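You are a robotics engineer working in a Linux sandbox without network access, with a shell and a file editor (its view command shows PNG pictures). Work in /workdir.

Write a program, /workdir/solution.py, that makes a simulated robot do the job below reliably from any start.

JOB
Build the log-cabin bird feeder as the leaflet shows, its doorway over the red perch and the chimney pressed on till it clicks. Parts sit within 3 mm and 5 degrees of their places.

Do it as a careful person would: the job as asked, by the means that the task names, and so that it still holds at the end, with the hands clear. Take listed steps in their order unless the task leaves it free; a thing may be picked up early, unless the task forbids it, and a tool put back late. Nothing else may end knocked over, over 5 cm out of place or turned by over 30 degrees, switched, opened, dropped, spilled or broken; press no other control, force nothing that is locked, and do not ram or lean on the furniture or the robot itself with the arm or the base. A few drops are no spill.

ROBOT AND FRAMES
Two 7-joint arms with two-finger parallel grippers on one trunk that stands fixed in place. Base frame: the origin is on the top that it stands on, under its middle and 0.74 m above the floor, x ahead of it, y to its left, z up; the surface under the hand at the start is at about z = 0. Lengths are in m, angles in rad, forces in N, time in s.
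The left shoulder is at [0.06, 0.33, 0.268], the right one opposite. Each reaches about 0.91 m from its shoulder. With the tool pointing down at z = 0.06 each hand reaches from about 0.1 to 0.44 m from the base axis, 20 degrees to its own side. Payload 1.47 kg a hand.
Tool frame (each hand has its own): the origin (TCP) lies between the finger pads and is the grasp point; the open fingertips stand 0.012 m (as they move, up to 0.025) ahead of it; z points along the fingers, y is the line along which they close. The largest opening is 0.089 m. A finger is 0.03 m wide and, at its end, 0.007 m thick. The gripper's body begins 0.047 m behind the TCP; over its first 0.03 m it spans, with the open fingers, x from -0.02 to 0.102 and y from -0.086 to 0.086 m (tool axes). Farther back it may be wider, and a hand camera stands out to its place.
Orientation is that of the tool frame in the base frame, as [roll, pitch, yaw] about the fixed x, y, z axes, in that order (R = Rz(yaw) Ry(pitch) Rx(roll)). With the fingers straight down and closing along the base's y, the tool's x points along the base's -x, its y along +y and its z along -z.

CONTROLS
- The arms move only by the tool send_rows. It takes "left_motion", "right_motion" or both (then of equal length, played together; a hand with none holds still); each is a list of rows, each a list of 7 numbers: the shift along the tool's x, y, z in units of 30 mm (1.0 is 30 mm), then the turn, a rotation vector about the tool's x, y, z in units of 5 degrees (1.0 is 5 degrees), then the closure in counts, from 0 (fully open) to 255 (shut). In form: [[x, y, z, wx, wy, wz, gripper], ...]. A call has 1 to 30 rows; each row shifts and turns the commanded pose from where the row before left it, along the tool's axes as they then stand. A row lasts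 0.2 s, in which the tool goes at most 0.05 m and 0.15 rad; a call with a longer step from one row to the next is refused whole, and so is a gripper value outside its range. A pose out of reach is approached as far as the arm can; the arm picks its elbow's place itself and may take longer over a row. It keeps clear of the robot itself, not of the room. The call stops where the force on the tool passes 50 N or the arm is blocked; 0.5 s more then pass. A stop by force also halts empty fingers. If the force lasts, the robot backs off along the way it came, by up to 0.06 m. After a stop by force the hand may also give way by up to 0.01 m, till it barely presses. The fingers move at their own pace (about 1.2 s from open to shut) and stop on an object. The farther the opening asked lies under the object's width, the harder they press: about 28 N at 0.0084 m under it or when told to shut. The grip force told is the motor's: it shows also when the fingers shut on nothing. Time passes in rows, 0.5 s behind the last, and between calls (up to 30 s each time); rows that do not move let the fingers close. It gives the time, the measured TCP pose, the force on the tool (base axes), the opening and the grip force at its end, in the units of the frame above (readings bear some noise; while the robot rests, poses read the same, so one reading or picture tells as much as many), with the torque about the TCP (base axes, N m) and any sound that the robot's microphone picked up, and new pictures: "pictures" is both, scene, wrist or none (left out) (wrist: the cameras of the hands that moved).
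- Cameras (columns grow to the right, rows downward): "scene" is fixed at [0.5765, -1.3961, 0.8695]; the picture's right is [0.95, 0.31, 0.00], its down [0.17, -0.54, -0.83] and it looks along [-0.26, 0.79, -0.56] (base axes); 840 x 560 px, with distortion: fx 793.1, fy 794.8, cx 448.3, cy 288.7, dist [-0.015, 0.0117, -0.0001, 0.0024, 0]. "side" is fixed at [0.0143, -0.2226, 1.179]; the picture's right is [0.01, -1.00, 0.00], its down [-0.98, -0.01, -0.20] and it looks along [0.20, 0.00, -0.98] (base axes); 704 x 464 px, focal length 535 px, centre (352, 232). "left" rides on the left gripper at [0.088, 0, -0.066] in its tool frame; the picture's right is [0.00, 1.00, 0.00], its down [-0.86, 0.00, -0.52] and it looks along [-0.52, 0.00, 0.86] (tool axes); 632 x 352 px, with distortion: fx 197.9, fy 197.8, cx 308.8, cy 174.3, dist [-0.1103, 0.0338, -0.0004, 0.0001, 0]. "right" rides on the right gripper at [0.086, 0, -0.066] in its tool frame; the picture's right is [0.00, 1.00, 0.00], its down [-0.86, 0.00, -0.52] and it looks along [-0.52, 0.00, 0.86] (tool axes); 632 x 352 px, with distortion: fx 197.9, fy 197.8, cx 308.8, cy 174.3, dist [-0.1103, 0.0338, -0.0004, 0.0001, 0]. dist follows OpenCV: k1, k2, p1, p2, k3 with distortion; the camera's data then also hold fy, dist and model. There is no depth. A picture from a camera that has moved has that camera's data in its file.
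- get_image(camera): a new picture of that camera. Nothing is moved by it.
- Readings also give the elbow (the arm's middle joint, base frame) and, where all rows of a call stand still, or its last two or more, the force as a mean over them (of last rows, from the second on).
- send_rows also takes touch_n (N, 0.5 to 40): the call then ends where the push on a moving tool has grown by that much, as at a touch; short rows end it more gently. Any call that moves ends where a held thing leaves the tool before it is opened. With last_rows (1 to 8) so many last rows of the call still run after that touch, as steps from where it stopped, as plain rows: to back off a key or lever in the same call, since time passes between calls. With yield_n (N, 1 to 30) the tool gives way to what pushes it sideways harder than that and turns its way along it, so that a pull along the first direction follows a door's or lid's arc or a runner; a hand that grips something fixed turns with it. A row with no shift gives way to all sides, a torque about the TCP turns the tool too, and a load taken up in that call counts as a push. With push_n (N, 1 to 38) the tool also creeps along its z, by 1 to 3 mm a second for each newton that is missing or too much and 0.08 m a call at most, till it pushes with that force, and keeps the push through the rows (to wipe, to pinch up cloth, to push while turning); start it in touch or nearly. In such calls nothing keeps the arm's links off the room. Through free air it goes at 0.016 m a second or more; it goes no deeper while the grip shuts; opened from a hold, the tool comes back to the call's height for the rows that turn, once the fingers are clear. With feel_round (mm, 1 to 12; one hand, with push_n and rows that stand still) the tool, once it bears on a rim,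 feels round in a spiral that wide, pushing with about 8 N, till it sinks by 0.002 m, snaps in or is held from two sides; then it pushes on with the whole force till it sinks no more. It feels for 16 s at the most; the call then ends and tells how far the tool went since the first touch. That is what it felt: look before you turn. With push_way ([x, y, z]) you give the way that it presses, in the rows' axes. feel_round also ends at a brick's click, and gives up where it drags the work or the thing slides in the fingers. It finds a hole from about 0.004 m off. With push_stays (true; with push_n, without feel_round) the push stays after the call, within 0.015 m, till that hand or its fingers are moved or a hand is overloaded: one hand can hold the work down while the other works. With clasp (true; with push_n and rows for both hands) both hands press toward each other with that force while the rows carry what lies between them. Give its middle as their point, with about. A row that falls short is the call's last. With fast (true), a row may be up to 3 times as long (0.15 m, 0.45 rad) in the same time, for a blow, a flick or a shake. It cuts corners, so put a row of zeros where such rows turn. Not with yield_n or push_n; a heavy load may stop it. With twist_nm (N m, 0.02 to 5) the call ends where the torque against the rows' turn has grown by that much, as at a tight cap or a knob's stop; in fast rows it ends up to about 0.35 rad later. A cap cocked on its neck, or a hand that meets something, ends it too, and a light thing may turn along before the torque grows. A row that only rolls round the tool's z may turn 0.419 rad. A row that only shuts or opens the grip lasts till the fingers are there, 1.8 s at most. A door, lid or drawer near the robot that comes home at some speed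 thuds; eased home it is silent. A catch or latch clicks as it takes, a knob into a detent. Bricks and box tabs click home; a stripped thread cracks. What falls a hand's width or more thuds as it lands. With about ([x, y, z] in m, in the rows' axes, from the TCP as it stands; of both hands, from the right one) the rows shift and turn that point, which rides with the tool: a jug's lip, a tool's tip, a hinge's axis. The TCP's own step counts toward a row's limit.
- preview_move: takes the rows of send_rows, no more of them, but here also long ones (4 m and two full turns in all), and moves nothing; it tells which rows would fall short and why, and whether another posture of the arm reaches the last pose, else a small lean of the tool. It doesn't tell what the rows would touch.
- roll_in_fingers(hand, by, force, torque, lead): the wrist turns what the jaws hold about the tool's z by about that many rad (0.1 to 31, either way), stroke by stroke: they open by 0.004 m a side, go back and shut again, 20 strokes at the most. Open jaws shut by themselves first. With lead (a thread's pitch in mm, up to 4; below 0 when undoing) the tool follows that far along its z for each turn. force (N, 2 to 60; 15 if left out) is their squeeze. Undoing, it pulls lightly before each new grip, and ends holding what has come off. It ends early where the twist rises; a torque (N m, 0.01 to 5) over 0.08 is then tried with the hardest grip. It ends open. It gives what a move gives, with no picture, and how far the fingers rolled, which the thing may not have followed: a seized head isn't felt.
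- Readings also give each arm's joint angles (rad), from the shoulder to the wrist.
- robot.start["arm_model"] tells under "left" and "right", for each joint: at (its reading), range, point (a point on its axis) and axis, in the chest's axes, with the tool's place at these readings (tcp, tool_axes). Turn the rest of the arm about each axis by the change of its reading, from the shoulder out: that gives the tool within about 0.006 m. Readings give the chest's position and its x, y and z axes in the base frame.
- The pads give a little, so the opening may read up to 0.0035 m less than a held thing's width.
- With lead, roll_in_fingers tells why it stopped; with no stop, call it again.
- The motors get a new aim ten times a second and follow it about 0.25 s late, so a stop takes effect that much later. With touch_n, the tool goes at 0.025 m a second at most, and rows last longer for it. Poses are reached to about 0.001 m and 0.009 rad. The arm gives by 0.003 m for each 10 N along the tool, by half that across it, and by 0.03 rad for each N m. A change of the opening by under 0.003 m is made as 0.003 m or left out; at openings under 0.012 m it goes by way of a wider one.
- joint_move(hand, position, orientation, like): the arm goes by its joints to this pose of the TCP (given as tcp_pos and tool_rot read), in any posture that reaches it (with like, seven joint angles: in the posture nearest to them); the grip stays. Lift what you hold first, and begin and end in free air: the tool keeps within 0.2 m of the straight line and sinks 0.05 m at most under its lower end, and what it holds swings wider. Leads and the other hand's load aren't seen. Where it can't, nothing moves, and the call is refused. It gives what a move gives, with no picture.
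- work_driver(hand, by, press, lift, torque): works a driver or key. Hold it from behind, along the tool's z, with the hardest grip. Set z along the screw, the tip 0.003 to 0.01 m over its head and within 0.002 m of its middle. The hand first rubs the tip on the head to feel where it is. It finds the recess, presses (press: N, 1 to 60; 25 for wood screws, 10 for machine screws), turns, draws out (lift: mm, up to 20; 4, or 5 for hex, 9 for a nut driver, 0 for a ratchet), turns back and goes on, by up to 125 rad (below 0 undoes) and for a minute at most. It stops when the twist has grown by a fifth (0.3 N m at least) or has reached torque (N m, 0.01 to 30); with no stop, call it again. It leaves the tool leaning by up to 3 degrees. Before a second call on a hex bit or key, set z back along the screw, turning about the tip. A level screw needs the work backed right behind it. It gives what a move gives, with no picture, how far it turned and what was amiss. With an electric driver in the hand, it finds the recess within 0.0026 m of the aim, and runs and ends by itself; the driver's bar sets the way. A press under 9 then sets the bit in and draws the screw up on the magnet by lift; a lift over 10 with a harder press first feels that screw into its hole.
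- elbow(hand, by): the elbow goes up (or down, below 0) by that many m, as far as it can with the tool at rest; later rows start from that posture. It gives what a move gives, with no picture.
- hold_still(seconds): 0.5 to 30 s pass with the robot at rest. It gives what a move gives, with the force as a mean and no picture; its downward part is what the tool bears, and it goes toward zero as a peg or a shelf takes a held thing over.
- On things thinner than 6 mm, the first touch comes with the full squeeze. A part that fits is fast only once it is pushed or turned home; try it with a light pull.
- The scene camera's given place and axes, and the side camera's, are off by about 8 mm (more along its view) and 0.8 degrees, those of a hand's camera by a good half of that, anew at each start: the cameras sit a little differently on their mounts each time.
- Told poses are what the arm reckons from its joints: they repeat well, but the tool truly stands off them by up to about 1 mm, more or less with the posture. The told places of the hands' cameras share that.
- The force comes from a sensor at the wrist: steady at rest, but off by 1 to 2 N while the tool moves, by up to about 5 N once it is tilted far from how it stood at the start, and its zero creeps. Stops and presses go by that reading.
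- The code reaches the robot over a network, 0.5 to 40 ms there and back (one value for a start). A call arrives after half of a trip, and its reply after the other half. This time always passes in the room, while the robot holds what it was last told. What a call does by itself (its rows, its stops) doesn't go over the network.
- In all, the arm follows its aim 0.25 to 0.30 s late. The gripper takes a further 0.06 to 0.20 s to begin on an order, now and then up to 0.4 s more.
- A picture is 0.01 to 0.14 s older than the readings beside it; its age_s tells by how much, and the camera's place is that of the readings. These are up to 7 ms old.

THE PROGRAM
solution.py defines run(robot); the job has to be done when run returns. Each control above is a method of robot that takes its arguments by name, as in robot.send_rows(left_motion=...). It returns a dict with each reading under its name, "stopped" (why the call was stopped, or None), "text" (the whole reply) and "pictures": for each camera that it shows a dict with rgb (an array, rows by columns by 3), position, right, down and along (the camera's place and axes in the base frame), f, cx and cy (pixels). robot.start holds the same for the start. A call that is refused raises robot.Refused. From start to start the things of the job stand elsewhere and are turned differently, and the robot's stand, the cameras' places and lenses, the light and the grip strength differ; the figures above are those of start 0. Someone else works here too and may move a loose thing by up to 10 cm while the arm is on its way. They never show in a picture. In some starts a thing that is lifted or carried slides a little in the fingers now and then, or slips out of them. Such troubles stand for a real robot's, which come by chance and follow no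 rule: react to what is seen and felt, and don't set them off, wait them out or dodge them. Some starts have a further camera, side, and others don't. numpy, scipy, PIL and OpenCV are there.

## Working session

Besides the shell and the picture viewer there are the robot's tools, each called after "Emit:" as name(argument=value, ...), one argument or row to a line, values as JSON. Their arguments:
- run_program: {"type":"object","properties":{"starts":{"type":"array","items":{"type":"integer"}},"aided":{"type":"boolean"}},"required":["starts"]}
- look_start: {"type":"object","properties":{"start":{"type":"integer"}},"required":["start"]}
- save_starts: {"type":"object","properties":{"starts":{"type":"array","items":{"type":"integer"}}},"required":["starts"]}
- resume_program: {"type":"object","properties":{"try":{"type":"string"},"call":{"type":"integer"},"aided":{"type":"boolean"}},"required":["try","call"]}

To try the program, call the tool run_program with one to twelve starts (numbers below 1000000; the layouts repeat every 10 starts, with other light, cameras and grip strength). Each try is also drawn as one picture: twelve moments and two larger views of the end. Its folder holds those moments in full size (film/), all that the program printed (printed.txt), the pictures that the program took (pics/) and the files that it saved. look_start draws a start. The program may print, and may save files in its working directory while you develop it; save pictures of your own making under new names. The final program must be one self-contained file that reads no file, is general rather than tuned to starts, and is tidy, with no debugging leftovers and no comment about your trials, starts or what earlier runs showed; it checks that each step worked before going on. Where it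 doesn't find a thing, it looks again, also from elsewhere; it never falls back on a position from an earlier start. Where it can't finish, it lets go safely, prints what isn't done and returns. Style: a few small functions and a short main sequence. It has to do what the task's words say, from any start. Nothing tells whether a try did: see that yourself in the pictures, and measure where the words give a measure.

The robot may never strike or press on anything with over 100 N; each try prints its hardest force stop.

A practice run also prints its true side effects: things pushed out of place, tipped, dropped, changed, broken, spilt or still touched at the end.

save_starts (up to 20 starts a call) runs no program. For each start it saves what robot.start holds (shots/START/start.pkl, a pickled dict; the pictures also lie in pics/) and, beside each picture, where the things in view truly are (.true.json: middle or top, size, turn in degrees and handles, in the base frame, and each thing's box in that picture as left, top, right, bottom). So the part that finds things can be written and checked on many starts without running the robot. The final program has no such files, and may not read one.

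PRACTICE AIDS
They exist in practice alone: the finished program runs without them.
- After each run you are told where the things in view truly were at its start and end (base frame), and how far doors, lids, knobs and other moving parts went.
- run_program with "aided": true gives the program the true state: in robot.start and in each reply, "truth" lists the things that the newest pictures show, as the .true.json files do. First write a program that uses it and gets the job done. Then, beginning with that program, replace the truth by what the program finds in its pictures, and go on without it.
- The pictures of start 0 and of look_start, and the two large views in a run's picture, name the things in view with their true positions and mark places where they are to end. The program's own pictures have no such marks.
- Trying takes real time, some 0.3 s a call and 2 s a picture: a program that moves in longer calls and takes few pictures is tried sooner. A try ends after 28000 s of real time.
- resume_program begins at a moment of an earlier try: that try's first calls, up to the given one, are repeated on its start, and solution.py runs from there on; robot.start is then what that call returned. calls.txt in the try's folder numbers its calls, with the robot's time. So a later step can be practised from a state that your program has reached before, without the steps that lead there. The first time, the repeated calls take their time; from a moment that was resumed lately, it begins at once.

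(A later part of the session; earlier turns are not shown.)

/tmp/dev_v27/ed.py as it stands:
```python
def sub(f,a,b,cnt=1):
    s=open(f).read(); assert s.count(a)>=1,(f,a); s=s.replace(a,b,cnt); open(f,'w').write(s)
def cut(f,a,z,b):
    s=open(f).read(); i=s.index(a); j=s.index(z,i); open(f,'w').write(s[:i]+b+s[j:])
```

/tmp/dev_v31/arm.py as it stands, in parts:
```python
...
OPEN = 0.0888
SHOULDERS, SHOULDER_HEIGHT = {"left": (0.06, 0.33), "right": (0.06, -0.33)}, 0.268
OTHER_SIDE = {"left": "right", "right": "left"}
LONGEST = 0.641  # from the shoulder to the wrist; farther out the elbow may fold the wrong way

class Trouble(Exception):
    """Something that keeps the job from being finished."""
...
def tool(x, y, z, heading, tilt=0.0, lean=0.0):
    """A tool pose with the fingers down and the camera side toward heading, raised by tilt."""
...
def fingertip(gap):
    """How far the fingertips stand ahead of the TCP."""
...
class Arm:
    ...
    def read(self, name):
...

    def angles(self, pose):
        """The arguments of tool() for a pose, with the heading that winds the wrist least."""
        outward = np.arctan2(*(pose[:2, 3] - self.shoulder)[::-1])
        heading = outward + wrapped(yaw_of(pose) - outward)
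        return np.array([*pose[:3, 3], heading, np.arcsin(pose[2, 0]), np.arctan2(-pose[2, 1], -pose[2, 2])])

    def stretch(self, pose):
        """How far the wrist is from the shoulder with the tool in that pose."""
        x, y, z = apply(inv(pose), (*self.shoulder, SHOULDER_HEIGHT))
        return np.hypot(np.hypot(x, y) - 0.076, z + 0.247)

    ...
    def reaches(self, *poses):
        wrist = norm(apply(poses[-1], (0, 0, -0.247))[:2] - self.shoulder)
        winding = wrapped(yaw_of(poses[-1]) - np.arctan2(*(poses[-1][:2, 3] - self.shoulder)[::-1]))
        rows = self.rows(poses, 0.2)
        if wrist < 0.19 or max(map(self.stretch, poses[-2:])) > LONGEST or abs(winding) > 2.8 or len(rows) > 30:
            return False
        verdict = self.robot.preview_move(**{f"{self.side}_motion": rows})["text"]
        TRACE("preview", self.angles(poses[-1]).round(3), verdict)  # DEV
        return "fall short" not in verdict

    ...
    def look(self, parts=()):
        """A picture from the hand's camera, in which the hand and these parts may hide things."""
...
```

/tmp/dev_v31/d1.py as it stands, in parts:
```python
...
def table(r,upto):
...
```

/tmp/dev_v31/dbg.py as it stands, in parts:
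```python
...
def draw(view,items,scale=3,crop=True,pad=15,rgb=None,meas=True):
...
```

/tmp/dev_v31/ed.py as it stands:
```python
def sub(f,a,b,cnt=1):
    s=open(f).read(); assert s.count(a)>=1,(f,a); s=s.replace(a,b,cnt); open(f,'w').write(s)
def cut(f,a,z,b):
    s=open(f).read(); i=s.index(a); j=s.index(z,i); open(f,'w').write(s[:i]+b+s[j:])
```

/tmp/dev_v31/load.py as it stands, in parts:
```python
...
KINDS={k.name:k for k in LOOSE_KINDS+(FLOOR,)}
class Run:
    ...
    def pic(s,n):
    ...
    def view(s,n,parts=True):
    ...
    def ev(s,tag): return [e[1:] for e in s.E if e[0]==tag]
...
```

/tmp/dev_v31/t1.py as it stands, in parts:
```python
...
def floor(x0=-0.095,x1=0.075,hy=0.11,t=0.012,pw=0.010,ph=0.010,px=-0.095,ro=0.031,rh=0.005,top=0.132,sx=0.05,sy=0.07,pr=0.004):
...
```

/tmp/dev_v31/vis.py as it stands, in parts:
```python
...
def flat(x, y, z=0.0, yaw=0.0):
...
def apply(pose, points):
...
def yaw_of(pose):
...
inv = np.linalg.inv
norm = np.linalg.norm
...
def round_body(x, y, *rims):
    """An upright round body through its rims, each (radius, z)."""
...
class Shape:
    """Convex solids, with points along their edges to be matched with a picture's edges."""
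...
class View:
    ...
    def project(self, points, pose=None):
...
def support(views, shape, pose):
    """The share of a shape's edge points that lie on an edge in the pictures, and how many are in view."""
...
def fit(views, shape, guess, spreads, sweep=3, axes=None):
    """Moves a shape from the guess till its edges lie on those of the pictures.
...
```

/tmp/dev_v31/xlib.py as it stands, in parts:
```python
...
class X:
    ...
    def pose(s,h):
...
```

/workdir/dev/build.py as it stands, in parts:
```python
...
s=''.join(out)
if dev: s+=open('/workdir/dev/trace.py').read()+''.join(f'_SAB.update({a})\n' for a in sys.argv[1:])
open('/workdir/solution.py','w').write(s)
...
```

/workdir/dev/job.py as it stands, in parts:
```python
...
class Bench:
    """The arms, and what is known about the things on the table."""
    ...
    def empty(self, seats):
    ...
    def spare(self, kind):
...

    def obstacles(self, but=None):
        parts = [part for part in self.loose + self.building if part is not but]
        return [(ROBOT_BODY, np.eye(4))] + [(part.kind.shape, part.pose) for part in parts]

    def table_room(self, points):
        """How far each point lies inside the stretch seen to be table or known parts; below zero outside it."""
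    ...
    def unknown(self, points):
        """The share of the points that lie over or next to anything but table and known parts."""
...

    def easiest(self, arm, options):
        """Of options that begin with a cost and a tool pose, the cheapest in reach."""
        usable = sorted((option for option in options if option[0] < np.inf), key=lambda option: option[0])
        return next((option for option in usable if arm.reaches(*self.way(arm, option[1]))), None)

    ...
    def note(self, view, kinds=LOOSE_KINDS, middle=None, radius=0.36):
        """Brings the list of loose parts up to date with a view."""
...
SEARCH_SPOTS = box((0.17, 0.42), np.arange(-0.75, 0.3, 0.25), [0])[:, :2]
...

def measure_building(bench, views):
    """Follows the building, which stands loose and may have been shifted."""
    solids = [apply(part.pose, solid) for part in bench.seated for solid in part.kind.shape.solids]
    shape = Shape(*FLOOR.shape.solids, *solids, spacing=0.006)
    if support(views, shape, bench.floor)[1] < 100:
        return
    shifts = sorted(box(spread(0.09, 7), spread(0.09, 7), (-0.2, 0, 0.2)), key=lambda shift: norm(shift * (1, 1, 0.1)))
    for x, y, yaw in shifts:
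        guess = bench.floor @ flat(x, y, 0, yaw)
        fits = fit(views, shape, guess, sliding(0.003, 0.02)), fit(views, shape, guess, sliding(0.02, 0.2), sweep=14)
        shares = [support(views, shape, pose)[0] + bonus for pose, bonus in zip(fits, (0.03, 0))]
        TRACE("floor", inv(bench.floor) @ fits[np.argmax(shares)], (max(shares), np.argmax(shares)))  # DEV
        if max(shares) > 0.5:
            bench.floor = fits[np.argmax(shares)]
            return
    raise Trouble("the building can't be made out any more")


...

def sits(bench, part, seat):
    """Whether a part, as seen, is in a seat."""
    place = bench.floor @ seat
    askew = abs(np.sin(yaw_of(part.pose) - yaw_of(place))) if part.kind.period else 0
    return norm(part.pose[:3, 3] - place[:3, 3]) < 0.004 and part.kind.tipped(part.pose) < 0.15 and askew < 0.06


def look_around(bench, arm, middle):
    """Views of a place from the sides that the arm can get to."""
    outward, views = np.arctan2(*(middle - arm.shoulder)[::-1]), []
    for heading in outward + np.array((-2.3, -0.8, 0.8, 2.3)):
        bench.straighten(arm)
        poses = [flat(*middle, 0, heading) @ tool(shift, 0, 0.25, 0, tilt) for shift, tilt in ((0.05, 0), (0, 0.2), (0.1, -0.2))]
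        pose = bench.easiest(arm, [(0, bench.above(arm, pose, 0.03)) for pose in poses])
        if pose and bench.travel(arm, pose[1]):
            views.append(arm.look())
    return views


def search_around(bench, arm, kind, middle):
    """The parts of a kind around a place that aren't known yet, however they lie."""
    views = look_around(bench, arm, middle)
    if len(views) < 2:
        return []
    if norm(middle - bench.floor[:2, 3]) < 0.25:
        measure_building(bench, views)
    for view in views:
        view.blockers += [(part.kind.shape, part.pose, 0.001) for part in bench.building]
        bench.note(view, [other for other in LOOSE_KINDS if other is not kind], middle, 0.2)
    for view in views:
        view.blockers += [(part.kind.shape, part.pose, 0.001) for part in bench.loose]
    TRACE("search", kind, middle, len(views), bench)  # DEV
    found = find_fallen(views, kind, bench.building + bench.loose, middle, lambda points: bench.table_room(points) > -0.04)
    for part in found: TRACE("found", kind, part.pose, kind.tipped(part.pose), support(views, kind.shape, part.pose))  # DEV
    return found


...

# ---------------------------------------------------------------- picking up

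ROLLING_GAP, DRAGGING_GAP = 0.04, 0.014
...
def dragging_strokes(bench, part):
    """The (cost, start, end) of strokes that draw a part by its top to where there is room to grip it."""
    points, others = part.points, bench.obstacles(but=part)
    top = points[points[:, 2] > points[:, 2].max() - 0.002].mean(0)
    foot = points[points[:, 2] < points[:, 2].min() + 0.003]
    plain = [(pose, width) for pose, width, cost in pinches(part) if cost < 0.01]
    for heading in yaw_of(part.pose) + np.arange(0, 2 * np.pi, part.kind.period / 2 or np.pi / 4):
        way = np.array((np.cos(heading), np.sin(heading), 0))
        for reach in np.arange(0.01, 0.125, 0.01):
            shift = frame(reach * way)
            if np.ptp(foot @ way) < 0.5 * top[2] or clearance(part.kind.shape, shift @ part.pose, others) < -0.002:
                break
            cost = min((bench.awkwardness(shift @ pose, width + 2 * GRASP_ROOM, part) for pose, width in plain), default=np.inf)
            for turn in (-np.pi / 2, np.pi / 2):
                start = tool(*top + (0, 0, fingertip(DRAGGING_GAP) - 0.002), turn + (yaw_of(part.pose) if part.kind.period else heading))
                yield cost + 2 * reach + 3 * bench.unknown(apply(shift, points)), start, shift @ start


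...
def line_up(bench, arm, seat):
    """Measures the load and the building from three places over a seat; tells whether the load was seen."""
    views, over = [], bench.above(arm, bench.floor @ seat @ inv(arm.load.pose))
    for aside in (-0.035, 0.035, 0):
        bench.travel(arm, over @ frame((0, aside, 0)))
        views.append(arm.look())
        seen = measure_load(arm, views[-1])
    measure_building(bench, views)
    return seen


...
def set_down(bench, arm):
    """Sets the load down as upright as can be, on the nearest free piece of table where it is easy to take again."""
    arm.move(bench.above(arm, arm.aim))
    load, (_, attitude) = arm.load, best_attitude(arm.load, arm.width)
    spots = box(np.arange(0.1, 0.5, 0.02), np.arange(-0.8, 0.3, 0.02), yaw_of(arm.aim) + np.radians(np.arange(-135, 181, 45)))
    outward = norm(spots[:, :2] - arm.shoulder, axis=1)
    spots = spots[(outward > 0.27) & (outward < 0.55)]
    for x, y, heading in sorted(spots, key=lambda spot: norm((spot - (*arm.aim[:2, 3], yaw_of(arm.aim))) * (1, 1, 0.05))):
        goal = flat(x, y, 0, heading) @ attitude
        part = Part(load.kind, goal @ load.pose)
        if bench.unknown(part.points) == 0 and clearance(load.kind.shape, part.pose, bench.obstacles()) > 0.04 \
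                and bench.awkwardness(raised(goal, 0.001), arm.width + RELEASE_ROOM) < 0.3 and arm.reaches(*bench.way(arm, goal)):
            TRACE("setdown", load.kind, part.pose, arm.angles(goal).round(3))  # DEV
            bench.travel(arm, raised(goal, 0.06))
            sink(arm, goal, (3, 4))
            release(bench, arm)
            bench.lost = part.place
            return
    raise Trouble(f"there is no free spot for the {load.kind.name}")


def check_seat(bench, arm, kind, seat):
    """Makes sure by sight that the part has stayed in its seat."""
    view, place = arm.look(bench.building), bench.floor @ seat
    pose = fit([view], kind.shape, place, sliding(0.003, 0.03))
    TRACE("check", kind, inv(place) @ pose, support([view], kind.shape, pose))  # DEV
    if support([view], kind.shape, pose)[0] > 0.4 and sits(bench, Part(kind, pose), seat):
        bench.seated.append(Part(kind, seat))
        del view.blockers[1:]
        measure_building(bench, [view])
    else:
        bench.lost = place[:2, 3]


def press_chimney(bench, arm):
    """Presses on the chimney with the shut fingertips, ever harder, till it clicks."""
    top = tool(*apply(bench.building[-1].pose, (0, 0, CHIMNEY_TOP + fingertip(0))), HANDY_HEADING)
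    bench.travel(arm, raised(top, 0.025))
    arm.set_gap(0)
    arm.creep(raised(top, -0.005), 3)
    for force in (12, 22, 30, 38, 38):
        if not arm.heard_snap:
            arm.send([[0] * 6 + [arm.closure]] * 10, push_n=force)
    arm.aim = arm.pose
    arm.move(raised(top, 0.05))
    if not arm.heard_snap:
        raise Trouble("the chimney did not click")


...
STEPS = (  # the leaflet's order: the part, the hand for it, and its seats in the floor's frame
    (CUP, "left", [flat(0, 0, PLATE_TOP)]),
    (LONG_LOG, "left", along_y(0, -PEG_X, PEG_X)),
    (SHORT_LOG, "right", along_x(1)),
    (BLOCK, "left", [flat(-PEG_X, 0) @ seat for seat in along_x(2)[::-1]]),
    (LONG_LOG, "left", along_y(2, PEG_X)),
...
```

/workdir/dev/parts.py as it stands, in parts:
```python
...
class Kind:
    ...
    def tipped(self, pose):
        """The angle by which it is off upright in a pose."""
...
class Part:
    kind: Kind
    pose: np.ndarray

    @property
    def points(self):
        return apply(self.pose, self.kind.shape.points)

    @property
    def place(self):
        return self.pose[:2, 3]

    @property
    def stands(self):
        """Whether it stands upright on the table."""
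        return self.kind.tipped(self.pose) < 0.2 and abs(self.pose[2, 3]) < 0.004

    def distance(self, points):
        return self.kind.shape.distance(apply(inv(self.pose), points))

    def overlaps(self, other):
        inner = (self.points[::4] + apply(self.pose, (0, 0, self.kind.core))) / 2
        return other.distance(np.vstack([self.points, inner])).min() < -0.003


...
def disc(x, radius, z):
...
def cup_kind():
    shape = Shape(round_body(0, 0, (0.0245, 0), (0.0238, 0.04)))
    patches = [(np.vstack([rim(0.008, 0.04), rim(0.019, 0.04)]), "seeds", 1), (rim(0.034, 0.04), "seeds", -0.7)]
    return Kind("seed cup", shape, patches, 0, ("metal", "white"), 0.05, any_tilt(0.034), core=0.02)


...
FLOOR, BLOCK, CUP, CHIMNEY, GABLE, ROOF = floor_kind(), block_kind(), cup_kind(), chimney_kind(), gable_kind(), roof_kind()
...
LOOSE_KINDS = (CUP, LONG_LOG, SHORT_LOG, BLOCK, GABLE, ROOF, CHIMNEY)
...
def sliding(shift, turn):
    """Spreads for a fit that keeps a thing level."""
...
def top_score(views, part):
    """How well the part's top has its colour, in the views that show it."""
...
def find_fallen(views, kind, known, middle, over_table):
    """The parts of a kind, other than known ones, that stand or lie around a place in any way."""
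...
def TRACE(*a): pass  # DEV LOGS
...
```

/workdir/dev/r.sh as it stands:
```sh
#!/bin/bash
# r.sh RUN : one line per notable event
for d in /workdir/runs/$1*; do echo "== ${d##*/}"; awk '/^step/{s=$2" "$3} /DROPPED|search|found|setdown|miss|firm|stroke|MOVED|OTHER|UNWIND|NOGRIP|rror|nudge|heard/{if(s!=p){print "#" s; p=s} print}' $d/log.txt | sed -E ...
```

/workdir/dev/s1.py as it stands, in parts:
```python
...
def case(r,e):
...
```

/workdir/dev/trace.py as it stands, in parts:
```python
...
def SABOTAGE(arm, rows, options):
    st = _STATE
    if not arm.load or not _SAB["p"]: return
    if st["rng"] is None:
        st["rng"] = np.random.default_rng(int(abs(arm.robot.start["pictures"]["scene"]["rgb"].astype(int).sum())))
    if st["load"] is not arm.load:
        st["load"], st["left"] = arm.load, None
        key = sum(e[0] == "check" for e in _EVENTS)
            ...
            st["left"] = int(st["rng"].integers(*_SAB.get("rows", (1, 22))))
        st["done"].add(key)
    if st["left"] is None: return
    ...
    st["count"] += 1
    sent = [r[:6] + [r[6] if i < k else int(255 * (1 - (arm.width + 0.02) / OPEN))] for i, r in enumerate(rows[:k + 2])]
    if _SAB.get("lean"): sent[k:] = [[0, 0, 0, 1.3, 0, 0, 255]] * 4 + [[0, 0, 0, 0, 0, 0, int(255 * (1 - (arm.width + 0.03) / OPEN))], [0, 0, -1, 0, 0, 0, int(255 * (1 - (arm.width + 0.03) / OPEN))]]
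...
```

```bash
cd /workdir; dev/r.sh 033_start44 | cut -c1-600; awk '/^step/{n++} n==1' runs/033_start44/log.txt | grep -E "near|hold|SLID|floor|seated|check|touch_n|look#" | head -24 | sed -E 's/, /,/g' | cut -c1-140; grep -n -B2 -E "stopped in" runs/033_start44/log.txt | grep -v -E "TOUCH|look|^--" | grep -B2 "stopped in" | sed -E 's/, /,/g; s/ T\[[^]]*\]//' | cut -c1-260 | tail -12
```

```text
== 033_start44

seed cup; search 3; search 4; search 4; 260.6 l n0 UNWIND; search 4; search 4; search 2; OTHER ARM ; search 4; search 4; search 2; search 4; search 4; search 4; search 4; search 3; search 4;
  look#15 left
  80.5 l n14 {'touch_n': 4} p[0.4501,0.1088,0.0341,-0.393,-0.0,0.0046] F[-0.4,-0.3,0.1] T[0.03,-0.06,0.0] gap 0.0621 0.0   off [0.2,-0.0,-0.
  look#16 left
 near seed cup [-0.0002  0.0001] [0.6400 50] [449.7,108.9,0.0] [0.0,0.0,-22.6]
  look#17 left
 hold seed cup [-0.0,-1.0,-0.0] [0.1,-0.1,-0.0] [0.5345 58] [448.4,107.1,155.1] [0.1,0.0,-22.6]
 SLID [-3.0,-0.2,-1.8] [0.1,-0.8,-0.0] 0.8571
  look#18 left
 hold seed cup [-0.5,0.0,0.1] [-0.0,-0.1,-0.0] [0.8542 48] [303.8,-225.4,154.8] [-0.4,0.0,-0.1]
  look#19 left
 hold seed cup [0.3,0.0,0.0] [0.0,0.2,-0.0] [0.9167 48] [303.6,-295.5,154.8] [0.2,-0.0,-0.3]
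  look#20 left
 hold seed cup [-0.1,0.1,0.0] [-0.0,-0.2,-0.0] [0.9600 50] [304.5,-259.4,155.7] [0.2,-0.2,-0.2]
 floor [-0.0,0.1,0.0] [0.0,0.0,0.2] [0.8259 0]
  97.3 l n26 {'touch_n': 4} p[0.3087,-0.2605,0.0532,-0.002,-0.014,0.0066] F[-1.2,0.7,0.1] T[0.0,-0.07,0.02] gap 0.0496 26.8 stopped in row 2
 seated [0.0,-0.3,1.3] [0.2,-0.1,-0.1]
  look#21 left
 check seed cup [4.2,0.5,0.0] [0.0,0.0,0.0] [0.7679 56]
  look#22 left
  look#23 left
  look#24 left
 floor [0.3,0.2,0.0] [0.0,0.0,-0.0] [0.7740 0]
  look#25 left
  look#26 left
67-  91.4 l n1  p[0.3088,-0.2601,0.1779,-0.002,-0.012,0.0056] F[-0.3,-0.1,-0.3] gap 0.0496 27.0   off [0.1,0.1,-1.0] [0.1,0.2,0.1]
287-  preview [0.42,0.25,0.25,0.215,0.2,0.0] l short: row 6,7,8,9,10 (row 6: the arm would meet the other arm; short by 0.006 m and 0.175 rad; no clear posture reaches the last pose from here; it does with the tool turned
288:  832.7 r n30  p[0.4615,0.2071,0.2652,0.112,0.147,-0.0836] F[1.6,0.2,0.5] gap 0.089 0.1 stopped in row 18 (right hand): the arm was blocked (hand on the other arm); the commanded pose is now the measured one ['the left wrist leant on something,up to 127 N'
299-  preview [0.17,0.25,0.25,3.683,0.2,0.0] l short: row 2,3,4,5,6,7,8,9,10,11,12,13,14,15,16,17,18,19 (row 2: the arm would meet the other arm; short by 0.004 m and 0.052 rad; no clear posture reaches the l
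300-  preview [0.084,0.198,0.25,3.683,-0.2,0.0] l short: row 2,3,4,5,6,7,8,9,10,11,12,13,14,15,16,17,18,19,20 (row 2: the arm would meet the other arm; short by 0.005 m and 0.052 rad; no clear posture reaches t
301:  834.2 r n26  p[0.4317,0.1779,0.2623,0.068,0.084,-0.0996] F[3.0,0.4,2.0] gap 0.089 0.0 stopped in row 4 (left hand): the force on the tool passed its limit at 60 N (the readings are from after the stop) (hand on the other arm); the commanded pose is now t
302:  835.5 r n24  p[0.4227,0.1384,0.2678,-0.044,0.089,-0.1396] F[2.1,2.5,1.2] gap 0.089 0.1 stopped in row 4 (left hand): the force on the tool passed its limit at 63 N (the readings are from after the stop) (hand on the other arm); the commanded pose is now 
303:  836.8 r n24  p[0.413,0.1013,0.2733,-0.151,0.107,-0.1796] F[2.4,6.6,2.7] gap 0.089 0.1 stopped in row 4 (right hand): the force on the tool passed its limit at 75 N (the readings are from after the stop) (hand on the other arm); the commanded pose is now 
```

```bash
cd /workdir/dev; python3 - <<'E'
from load import *
r=Run('033_start44')
ims=[]
for n,P in ((16,flat(0.447,0.109)),(21,flat(0.306,-0.26,0.016)),(23,flat(0.306,-0.26,0.016))):
    v=r.view(n,False); c=v.project(apply(P,(0,0,0.025))).astype(int)
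    for k in (0,1):
        im=draw(v,[(CUP.shape,P)] if k else [],scale=3,crop=False,rgb=np.clip(r.pic(n)['rgb']*1.4,0,255))
        h=62 if n==16 else 40
        ims.append(cv2.resize(im[(c[1]-h)*3:(c[1]+h)*3,(c[0]-h)*3:(c[0]+h)*3],(330,330)))
cv2.imwrite('/workdir/v/a.png',np.vstack([np.hstack(ims[0::2]),np.hstack(ims[1::2])]))
E
grep -h "check seed" /workdir/runs/0[23]*/log.txt | sed -E 's/.*cup \[([-0-9.]+), ([-0-9.]+).*\] \[([0-9.]{4}).*/\1,\2:\3/' | tr '\n' ' '
```

```text
3.3,-0.7:0.64 2.3,-0.4:0.76 2.5,-0.2:0.78 2.2,-0.1:0.75 1.1,0.4:0.80 1.5,-0.2:0.78 -0.6,-1.7:0.69 1.9,-0.9:0.71 1.2,0.1:0.76 -0.2,-0.0:0.57 3.1,-0.2:0.78 -0.5,0.6:0.73 2.0,0.1:0.83 0.3,-0.6:0.76 -0.4,0.5:0.64 2.5,0.2:0.78 -1.6,0.0:0.69 2.6,-0.1:0.73 2.5,-1.2:0.71 1.7,0.4:0.67 0.0,-0.5:0.83 4.2,0.5:0.76 -0.1,-0.9:0.85 
```

View /workdir/v/a.png

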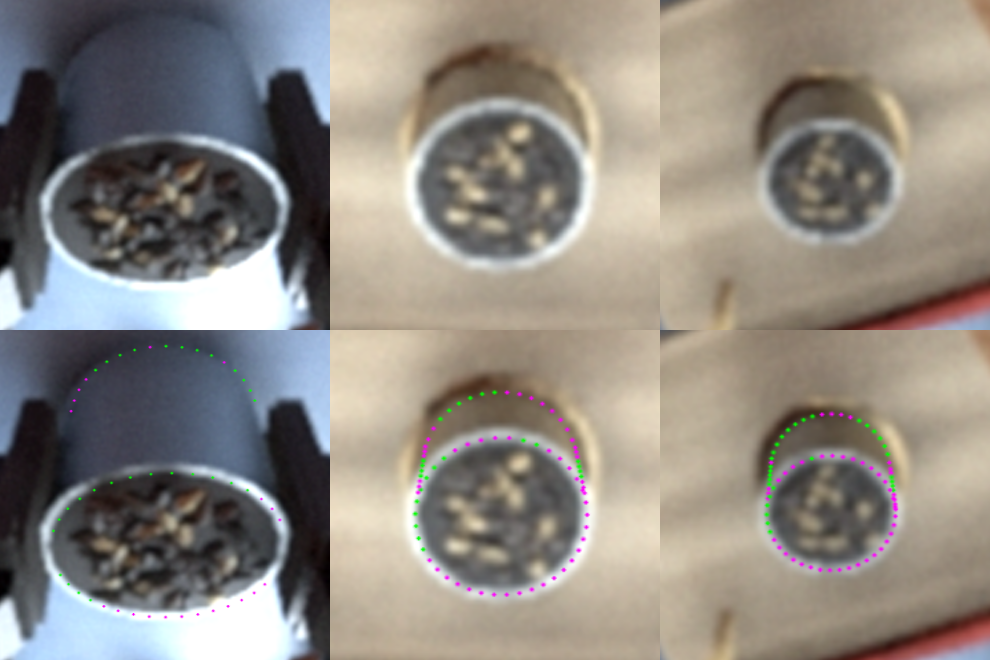

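```bash
cd /workdir/dev; cat > k1.py <<'E'
from load import *
D=[];N=[]
for d in sorted(glob.glob('/workdir/runs/03[123]*')+glob.glob('/workdir/runs/02[78]*')):
    r=Run(d.split('/')[-1])
    c=[e for e in r.ev('check') if e[1][0]=='seed cup']; n=[e for e in r.ev('near') if e[1][0]=='seed cup']
    if c: D.append((r.view(c[0][0]),flat(0.305,-0.26,0.016)))
    t=open(d+'/printed.txt').read() if 0 else ''
    if n: N.append((r.view(n[0][0]),n[0][1][-1]))
def mk(ro,ri,rb,h):
    s=[round_body(0,0,(rb,0),(ro,h))]
    if ri: s.append(disc(0,ri,h))
    return Shape(*s)
for par in ((0.0238,0,0.0245,0.04),(0.025,0,0.025,0.04),(0.025,0.0222,0.025,0.04),(0.025,0.0228,0.025,0.04),(0.0254,0.0222,0.025,0.04),(0.0254,0.0228,0.025,0.04),(0.0258,0.0225,0.025,0.04),(0.0254,0.0225,0.025,0.039),(0.0254,0.0225,0.025,0.041)):
    S=mk(*par); A=[];B=[]
    for v,P in D:
        f=fit([v],S,P,sliding(0.003,0.03)); A.append((*(f[:2,3]-P[:2,3])*1000,support([v],S,f)[0]))
    for v,P in N:
        fs=[fit([v],S,P@flat(dx,0),sliding(0.003,0.03)) for dx in (-0.002,0,0.002)]; B.append((np.ptp([f[:2,3] for f in fs],axis=0).max()*1000,support([v],S,fs[1])[0]))
    A=np.array(A);B=np.array(B); print(par,'seat mean',A.mean(0).round(2),'sd',A[:,:2].std(0).round(2),'min sup',A[:,2].min().round(2),'| near jump',B[:,0].mean().round(2),'sup',B[:,1].mean().round(2))
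E
python3 k1.py
```

```text
(0.0238, 0, 0.0245, 0.04) seat mean [ 0.58 -0.36  0.76] sd [1.69 0.7 ] min sup 0.61 | near jump 0.78 sup 0.72
(0.025, 0, 0.025, 0.04) seat mean [ 0.8  -0.74  0.72] sd [1.49 1.38] min sup 0.48 | near jump 0.95 sup 0.57
(0.025, 0.0222, 0.025, 0.04) seat mean [ 0.51 -0.61  0.71] sd [0.74 0.93] min sup 0.55 | near jump 1.08 sup 0.5
(0.025, 0.0228, 0.025, 0.04) seat mean [ 0.06 -0.58  0.75] sd [0.75 0.78] min sup 0.61 | near jump 0.24 sup 0.71
(0.0254, 0.0222, 0.025, 0.04) seat mean [ 0.32 -0.58  0.8 ] sd [0.78 0.97] min sup 0.62 | near jump 1.09 sup 0.48
(0.0254, 0.0228, 0.025, 0.04) seat mean [ 0.02 -0.56  0.86] sd [0.77 0.81] min sup 0.56 | near jump 0.34 sup 0.71
(0.0258, 0.0225, 0.025, 0.04) seat mean [ 0.1  -0.6   0.87] sd [0.78 0.86] min sup 0.35 | near jump 0.75 sup 0.53
(0.0254, 0.0225, 0.025, 0.039) seat mean [-0.13 -0.64  0.79] sd [0.78 0.86] min sup 0.61 | near jump 0.85 sup 0.52
(0.0254, 0.0225, 0.025, 0.041) seat mean [ 0.46 -0.61  0.86] sd [0.79 0.95] min sup 0.6 | near jump 0.89 sup 0.66
```

```bash
cd /workdir/dev; sed -i 's/^for par in .*/for par in ((0.025,0.0232,0.025,0.04),(0.0252,0.0231,0.025,0.04),(0.0252,0.0231,0.025,0.0405),(0.0252,0.0234,0.025,0.0405),(0.0252,0.0231,0.0245,0.0405),(0.0252,0.0229,0.025,0.0405),(0.025,0.0235,0.025,0.04)):/' k1.py; python3 k1.py
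```

```text
(0.025, 0.0232, 0.025, 0.04) seat mean [ 0.66 -0.54  0.7 ] sd [1.59 0.79] min sup 0.61 | near jump 0.28 sup 0.75
(0.0252, 0.0231, 0.025, 0.04) seat mean [-0.21 -0.54  0.81] sd [0.77 0.75] min sup 0.57 | near jump 0.35 sup 0.77
(0.0252, 0.0231, 0.025, 0.0405) seat mean [ 0.05 -0.48  0.82] sd [1.07 0.96] min sup 0.59 | near jump 0.41 sup 0.77
(0.0252, 0.0234, 0.025, 0.0405) seat mean [ 1.3  -0.59  0.7 ] sd [1.8  1.16] min sup 0.61 | near jump 0.6 sup 0.71
(0.0252, 0.0231, 0.0245, 0.0405) seat mean [ 0.05 -0.47  0.83] sd [1.07 0.97] min sup 0.59 | near jump 0.29 sup 0.79
(0.0252, 0.0229, 0.025, 0.0405) seat mean [ 0.1  -0.6   0.83] sd [0.75 0.8 ] min sup 0.54 | near jump 0.33 sup 0.77
(0.025, 0.0235, 0.025, 0.04) seat mean [ 1.65 -0.61  0.68] sd [1.43 0.94] min sup 0.57 | near jump 0.49 sup 0.72
```

```bash
cd /workdir/dev; python3 - <<'E'
from ed import *
sub('parts.py','Shape(round_body(0, 0, (0.0245, 0), (0.0238, 0.04)))','Shape(round_body(0, 0, (0.0247, 0), (0.0252, 0.0403)), disc(0, 0.0229, 0.0403))')
sub('trace.py',"int(255 * (1 - (arm.width + 0.02) / OPEN))]","max(0, int(255 * (1 - (arm.width + 0.02) / OPEN)))]")
# arms keep apart
sub('arm.py','''    def angles(self, pose):''','''    @property
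    def forearm(self):
        """Points along the middle of the hand and on up to the elbow."""
        spine = apply(self.pose, HAND_SPINE)
        return np.vstack([spine, np.linspace(spine[-1], self.read("elbow"), 6)])

    def angles(self, pose):''')
sub('arm.py','''LONGEST = 0.641''','''HAND_SPINE = ((0.08, 0, -0.07), (0, 0, 0), (0, 0, -0.08), (0, 0, -0.16), (0, 0, -0.247))  # camera, TCP, on to the wrist
LONGEST = 0.641''')
sub('arm.py','''        x, y, z = apply(inv(pose), (*self.shoulder, SHOULDER_HEIGHT))
        return np.hypot(np.hypot(x, y) - 0.076, z + 0.247)''','''        x, y, z = apply(inv(pose), (*self.shoulder, SHOULDER_HEIGHT)) - HAND_SPINE[-1]
        return np.hypot(np.hypot(x, y) - 0.076, z)''')
sub('arm.py','apply(poses[-1], (0, 0, -0.247))','apply(poses[-1], HAND_SPINE[-1])')
sub('job.py','''    def easiest(self, arm, options):''','''    def reachable(self, arm, pose):
        """Whether the arm can travel to a pose, keeping well away from the other hand and forearm."""
        way, other = self.way(arm, pose), self.arms[OTHER_SIDE[arm.side]].forearm
        apart = min(norm(apply(step, HAND_SPINE)[:, None] - other, axis=2).min() for step in way[1:])
        return apart > 0.17 and arm.reaches(*way)

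    def easiest(self, arm, options):''')
sub('job.py','if arm.reaches(*self.way(arm, option[1]))), None)','if self.reachable(arm, option[1])), None)')
sub('job.py','arm.reaches(*bench.way(arm, goal))','bench.reachable(arm, goal)')
# building measure returns bool
sub('job.py','"""Follows the building, which stands loose and may have been shifted."""','"""Follows the building, which stands loose and may have been shifted; tells whether it was made out."""')
sub('job.py','''    if support(views, shape, bench.floor)[1] < 100:
        return
''','''    if support(views, shape, bench.floor)[1] < 100:
        return False
''')
sub('job.py','''            bench.floor = fits[np.argmax(shares)]
            return
    raise Trouble("the building can't be made out any more")
''','''            bench.floor = fits[np.argmax(shares)]
            return True
    return False
''')
E
cat > k2.py <<'E'
from load import *
import collections
S=collections.defaultdict(list); C=[]
for d in sorted(glob.glob('/workdir/runs/03[123]*')):
    r=Run(d.split('/')[-1]); floor=None
    for e in r.E:
        if e[0]=='mount': floor=e[3]
        elif e[0]=='step': seat=e[2][1]
        elif e[0]=='floor' and e[2][1][0]>0.5 if e[0]=='floor' and len(e[2])>1 else False: pass
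        if e[0]=='check':
            k=KINDS[e[2][0]]; v=r.view(e[1]); P=fit([v],k.shape,flat(0.306,-0.2605)@seat,sliding(0.003,0.03),sweep=6)
            S[k.name].append((support([v],k.shape,P)[0],top_score([v],Part(k,P)),e[2][2][0],e[2][2][1]))
for k,v in S.items():
    v=np.array(v); print(k,len(v),'support',np.sort(v[:,2])[:3].round(2),'top',np.sort(v[:,1])[:3].round(2),'count',v[:,3].min())
E
python3 k2.py; grep -h "^ floor" /workdir/runs/03[12]*/log.txt | wc -l; cd ..; for d in runs/031* runs/033_start4[0-3]; do grep -A1 -E "^ hold" $d/log.txt | grep -c "^ floor"; done | tr '\n' ' '
```

```text
seed cup 16 support [0.57 0.64 0.68] top [0.86 0.92 0.94] count 56.0
long log 75 support [0.47 0.54 0.56] top [0.82 0.84 0.87] count 108.0
short log 60 support [0.64 0.71 0.71] top [0.87 0.88 0.89] count 97.0
door block 30 support [0.65 0.67 0.73] top [0.97 0.97 0.97] count 29.0
gable 26 support [0.89 0.9  0.91] top [0.97 0.97 0.97] count 113.0
roof 9 support [0.83 0.89 0.89] top [0.97 0.97 0.97] count 308.0
chimney 9 support [0.87 0.87 0.88] top [0.98 0.98 0.98] count 69.0
356
15 15 14 15 13 12 12 14 
```

```bash
cd /workdir/dev; python3 - <<'E'
from ed import *
sub('job.py','"""Follows the building, which stands loose and may have been shifted; tells whether it was made out."""','"""Follows the building, which stands loose and may have been shifted; False if the views gainsay every place."""')
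sub('job.py','''    if support(views, shape, bench.floor)[1] < 100:
        return False
''','''    if support(views, shape, bench.floor)[1] < 100:
        return True
''')
sub('job.py','''    measure_building(bench, views)
    return seen
''','''    return measure_building(bench, views) and seen
''')
sub('job.py','from three places over a seat; tells whether the load was seen.','from three places over a seat; tells whether that worked.')
cut('job.py','def sits(','def look_around','''def in_seat(bench, views, kind, seat):
    """Whether the views show a part of that kind sitting in the seat."""
    place = bench.floor @ seat
    part = Part(kind, fit(views, kind.shape, place, sliding(0.003, 0.03 * bool(kind.period))))
    off = inv(place) @ part.pose
    TRACE("check", kind, off, support(views, kind.shape, part.pose), top_score(views, part))  # DEV
    return (norm(off[:3, 3]) < 0.004 and abs(yaw_of(off)) < 0.06 and top_score(views, part) > 0.7
            and support(views, kind.shape, part.pose)[0] > (0.4 if len(views) == 1 else 0.6))


''')
cut('job.py','def search_around','# ---------------------------------------------------------------- picking up','''def search_around(bench, arm, kind, seats, middle):
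    """The parts of a kind around a place that aren't known yet, however they lie; those in seats become known."""
    views = look_around(bench, arm, middle)
    if len(views) < 2:
        return []
    near_building = norm(middle - bench.floor[:2, 3]) < 0.25
    if near_building:
        measure_building(bench, views)
    for view in views:
        view.blockers += [(part.kind.shape, part.pose, 0.001) for part in bench.building]
        bench.note(view, [other for other in LOOSE_KINDS if other is not kind], middle, 0.2)
    for view in views:
        view.blockers += [(part.kind.shape, part.pose, 0.001) for part in bench.loose]
    bench.seated += [Part(kind, seat) for seat in bench.empty(seats) if near_building and in_seat(bench, views, kind, seat)]
    TRACE("search", kind, middle, len(views), bench)  # DEV
    if not bench.missing(kind):
        return []
    found = find_fallen(views, kind, bench.building + bench.loose, middle, lambda points: bench.table_room(points) > -0.04)
    for part in found: TRACE("found", kind, part.pose, kind.tipped(part.pose), support(views, kind.shape, part.pose))  # DEV
    return found[:bench.missing(kind)]


def search(bench, arm, kind, seats):
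    """Finds a part again: first around where it was last, then all over the table."""
    missing = bench.missing(kind)
    for middle in (bench.lost, *sorted(SEARCH_SPOTS, key=lambda spot: norm(spot - bench.lost))):
        found = search_around(bench, arm, kind, seats, middle)
        if found and not found[0].stands and norm(found[0].place - middle) > 0.08:
            found = search_around(bench, arm, kind, seats, found[0].place) or found
        bench.loose += found
        if bench.missing(kind) < max(missing, 1):
            break
    if bench.empty(seats) and not bench.spare(kind):
        raise Trouble(f"no {kind.name} was found")
    bench.lost = None


''')
sub('job.py','''    def obstacles(self, but=None):''','''    def missing(self, kind):
        """How many parts of a kind are neither seated nor known to lie about."""
        return max(0, sum(len(self.empty(seats)) for other, _, seats in STEPS if other is kind) - len(self.spare(kind)))

    def obstacles(self, but=None):''')
cut('job.py','def check_seat','def press_chimney','''def check_seat(bench, arm, kind, seat):
    """Makes sure by sight that the part has stayed in its seat."""
    view = arm.look(bench.building)
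    if in_seat(bench, [view], kind, seat):
        bench.seated.append(Part(kind, seat))
        del view.blockers[1:]
        measure_building(bench, [view])
    else:
        bench.lost = (bench.floor @ seat)[:2, 3]


''')
sub('job.py','''            for turn in (-np.pi / 2, np.pi / 2):
                start = tool(*top + (0, 0, fingertip(DRAGGING_GAP) - 0.002), turn + (yaw_of(part.pose) if part.kind.period else heading))
                yield cost + 2 * reach + 3 * bench.unknown(apply(shift, points)), start, shift @ start
''','''            cost += 2 * reach + 3 * bench.unknown(apply(shift, points))
            for turn, aside in product((-np.pi / 2, np.pi / 2), (0, -0.008, 0.008)):
                facing = turn + (yaw_of(part.pose) if part.kind.period else heading)
                start = flat(*top, facing) @ tool(aside, 0, fingertip(DRAGGING_GAP) - 0.002, 0)
                yield cost + 10 * abs(aside), start, shift @ start
''')
E
cat > k3.py <<'E'
from s1 import *
import job
for d in sorted(glob.glob('/workdir/runs/03[123]*')):
    r=Run(d.split('/')[-1]); out=[]
    for e in r.ev('search'):
        if norm(e[2]-(0.305,-0.26))>0.25: continue
        views,kind,known,middle,ot=case(r,e); b=Bench.__new__(Bench); b.floor=known[0].pose
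        for k,_,seats in STEPS:
            if k is not kind: continue
            em=[s for s in seats if not any(p.kind is k and norm(p.pose[:3,3]-(b.floor@s)[:3,3])<0.002 for p in known)]
            for s in em:
                P=fit(views,k.shape,b.floor@s,sliding(0.003,0.03*bool(k.period))); su=support(views,k.shape,P)[0]
                if su>0.33 or in_seat(b,views,k,s): out.append(f"{k.name} {su:.2f} {top_score(views,Part(k,P)):.2f} {in_seat(b,views,k,s)}")
            if em: break
    if out: print(d[-11:],out[:5])
E
python3 k3.py; grep -E "grip|found|search|stroke|NOGRIP" ../runs/033_start41/log.txt | tail -4
```

```text
032_start33 ['short log 0.39 0.46 False', 'short log 0.34 0.21 False']
032_start34 ['door block 0.38 0.01 False']
032_start35 ['short log 0.36 0.21 False', 'short log 0.36 0.21 False']
032_start36 ['long log 0.36 0.48 False', 'long log 0.34 0.63 False', 'short log 0.38 0.18 False', 'short log 0.34 0.38 False', 'short log 0.35 0.02 False']
032_start37 ['short log 0.39 0.17 False']
033_start44 ['seed cup 0.63 0.99 True', 'seed cup 0.64 0.99 True', 'seed cup 0.65 0.97 True', 'seed cup 0.64 0.99 True', 'seed cup 0.81 0.98 True']
 grip long log(277,130,0,-1) [ 0.277  0.13   0.03  -0.015  0.2    0.   ] 0.0240
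 grip gable(392,-721,0,171) [ 0.392 -0.721  0.066 -0.164  0.    -0.   ] 0.0200
 search gable [0.371, -0.579] views 4
 found gable [372.5, -633.1, 0.0] [0.0, 0.0, 1.8] 0.0000 [0.7832 429]
```

```bash
cd /workdir && ls dev && wc -l dev/vis.py dev/parts.py dev/arm.py dev/job.py dev/trace.py && cat dev/build.py && cat dev/r.sh
```

```text
arm.py
ba.py
ba2.py
ba3.py
build.py
c1.py
cam.py
comp.py
d1.py
d2.py
d3.py
d4.py
d5.py
d6.py
d7.py
d8.py
dbg.py
e1.py
ed.py
g.sh
job.py
jt.py
k1.py
k2.py
k3.py
lay.py
leaf.py
lg.sh
load.py
m1.py
mont.py
n1.py
p1.py
p2.py
parts.py
puts.py
r.sh
s1.py
s2.py
s3.py
show.py
st.py
t1.py
t2.py
t3.py
t4.py
t5.py
t6.py
t7.py
t8.py
trace.py
vis.py
xlib.py
  290 dev/vis.py
  329 dev/parts.py
  188 dev/arm.py
  687 dev/job.py
  141 dev/trace.py
 1635 total
import sys,re
dev='final' not in sys.argv
out=[]
for f in ('vis','parts','arm','job'):
    for line in open(f'/workdir/dev/{f}.py'):
        if '# DEV' in line and (not dev or ' import *' in line or 'LOGS' in line): continue
        out.append(line)
s=''.join(out)
if dev: s+=open('/workdir/dev/trace.py').read()+''.join(f'_SAB.update({a})\n' for a in sys.argv[1:])
open('/workdir/solution.py','w').write(s)
compile(s,'solution.py','exec'); print(len(s.splitlines()),'lines', 'dev' if dev else 'final')
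#!/bin/bash
# r.sh RUN : one line per notable event
for d in /workdir/runs/$1*; do echo "== ${d##*/}"; awk '/^step/{s=$2" "$3} /DROPPED|search|found|setdown|miss|firm|stroke|MOVED|OTHER|UNWIND|NOGRIP|rror|nudge|heard/{if(s!=p){print "#" s; p=s} print}' $d/log.txt | sed -E 's/ p\[.*gap [0-9.]+ [0-9.]+//; s/stopped in row.*held thing left.*\[/left [/; s/UNWIND.*/UNWIND/; s/\.[0-9]+([],])/\1/g; s/, /,/g; s/ +/ /g; s/search [a-z ]*\[.*views/search/; s/nudge.*/nudge/' | cut -c1-${W:-90} | tr '\n' ';' | sed 's/#/\n/g'; echo; done
```

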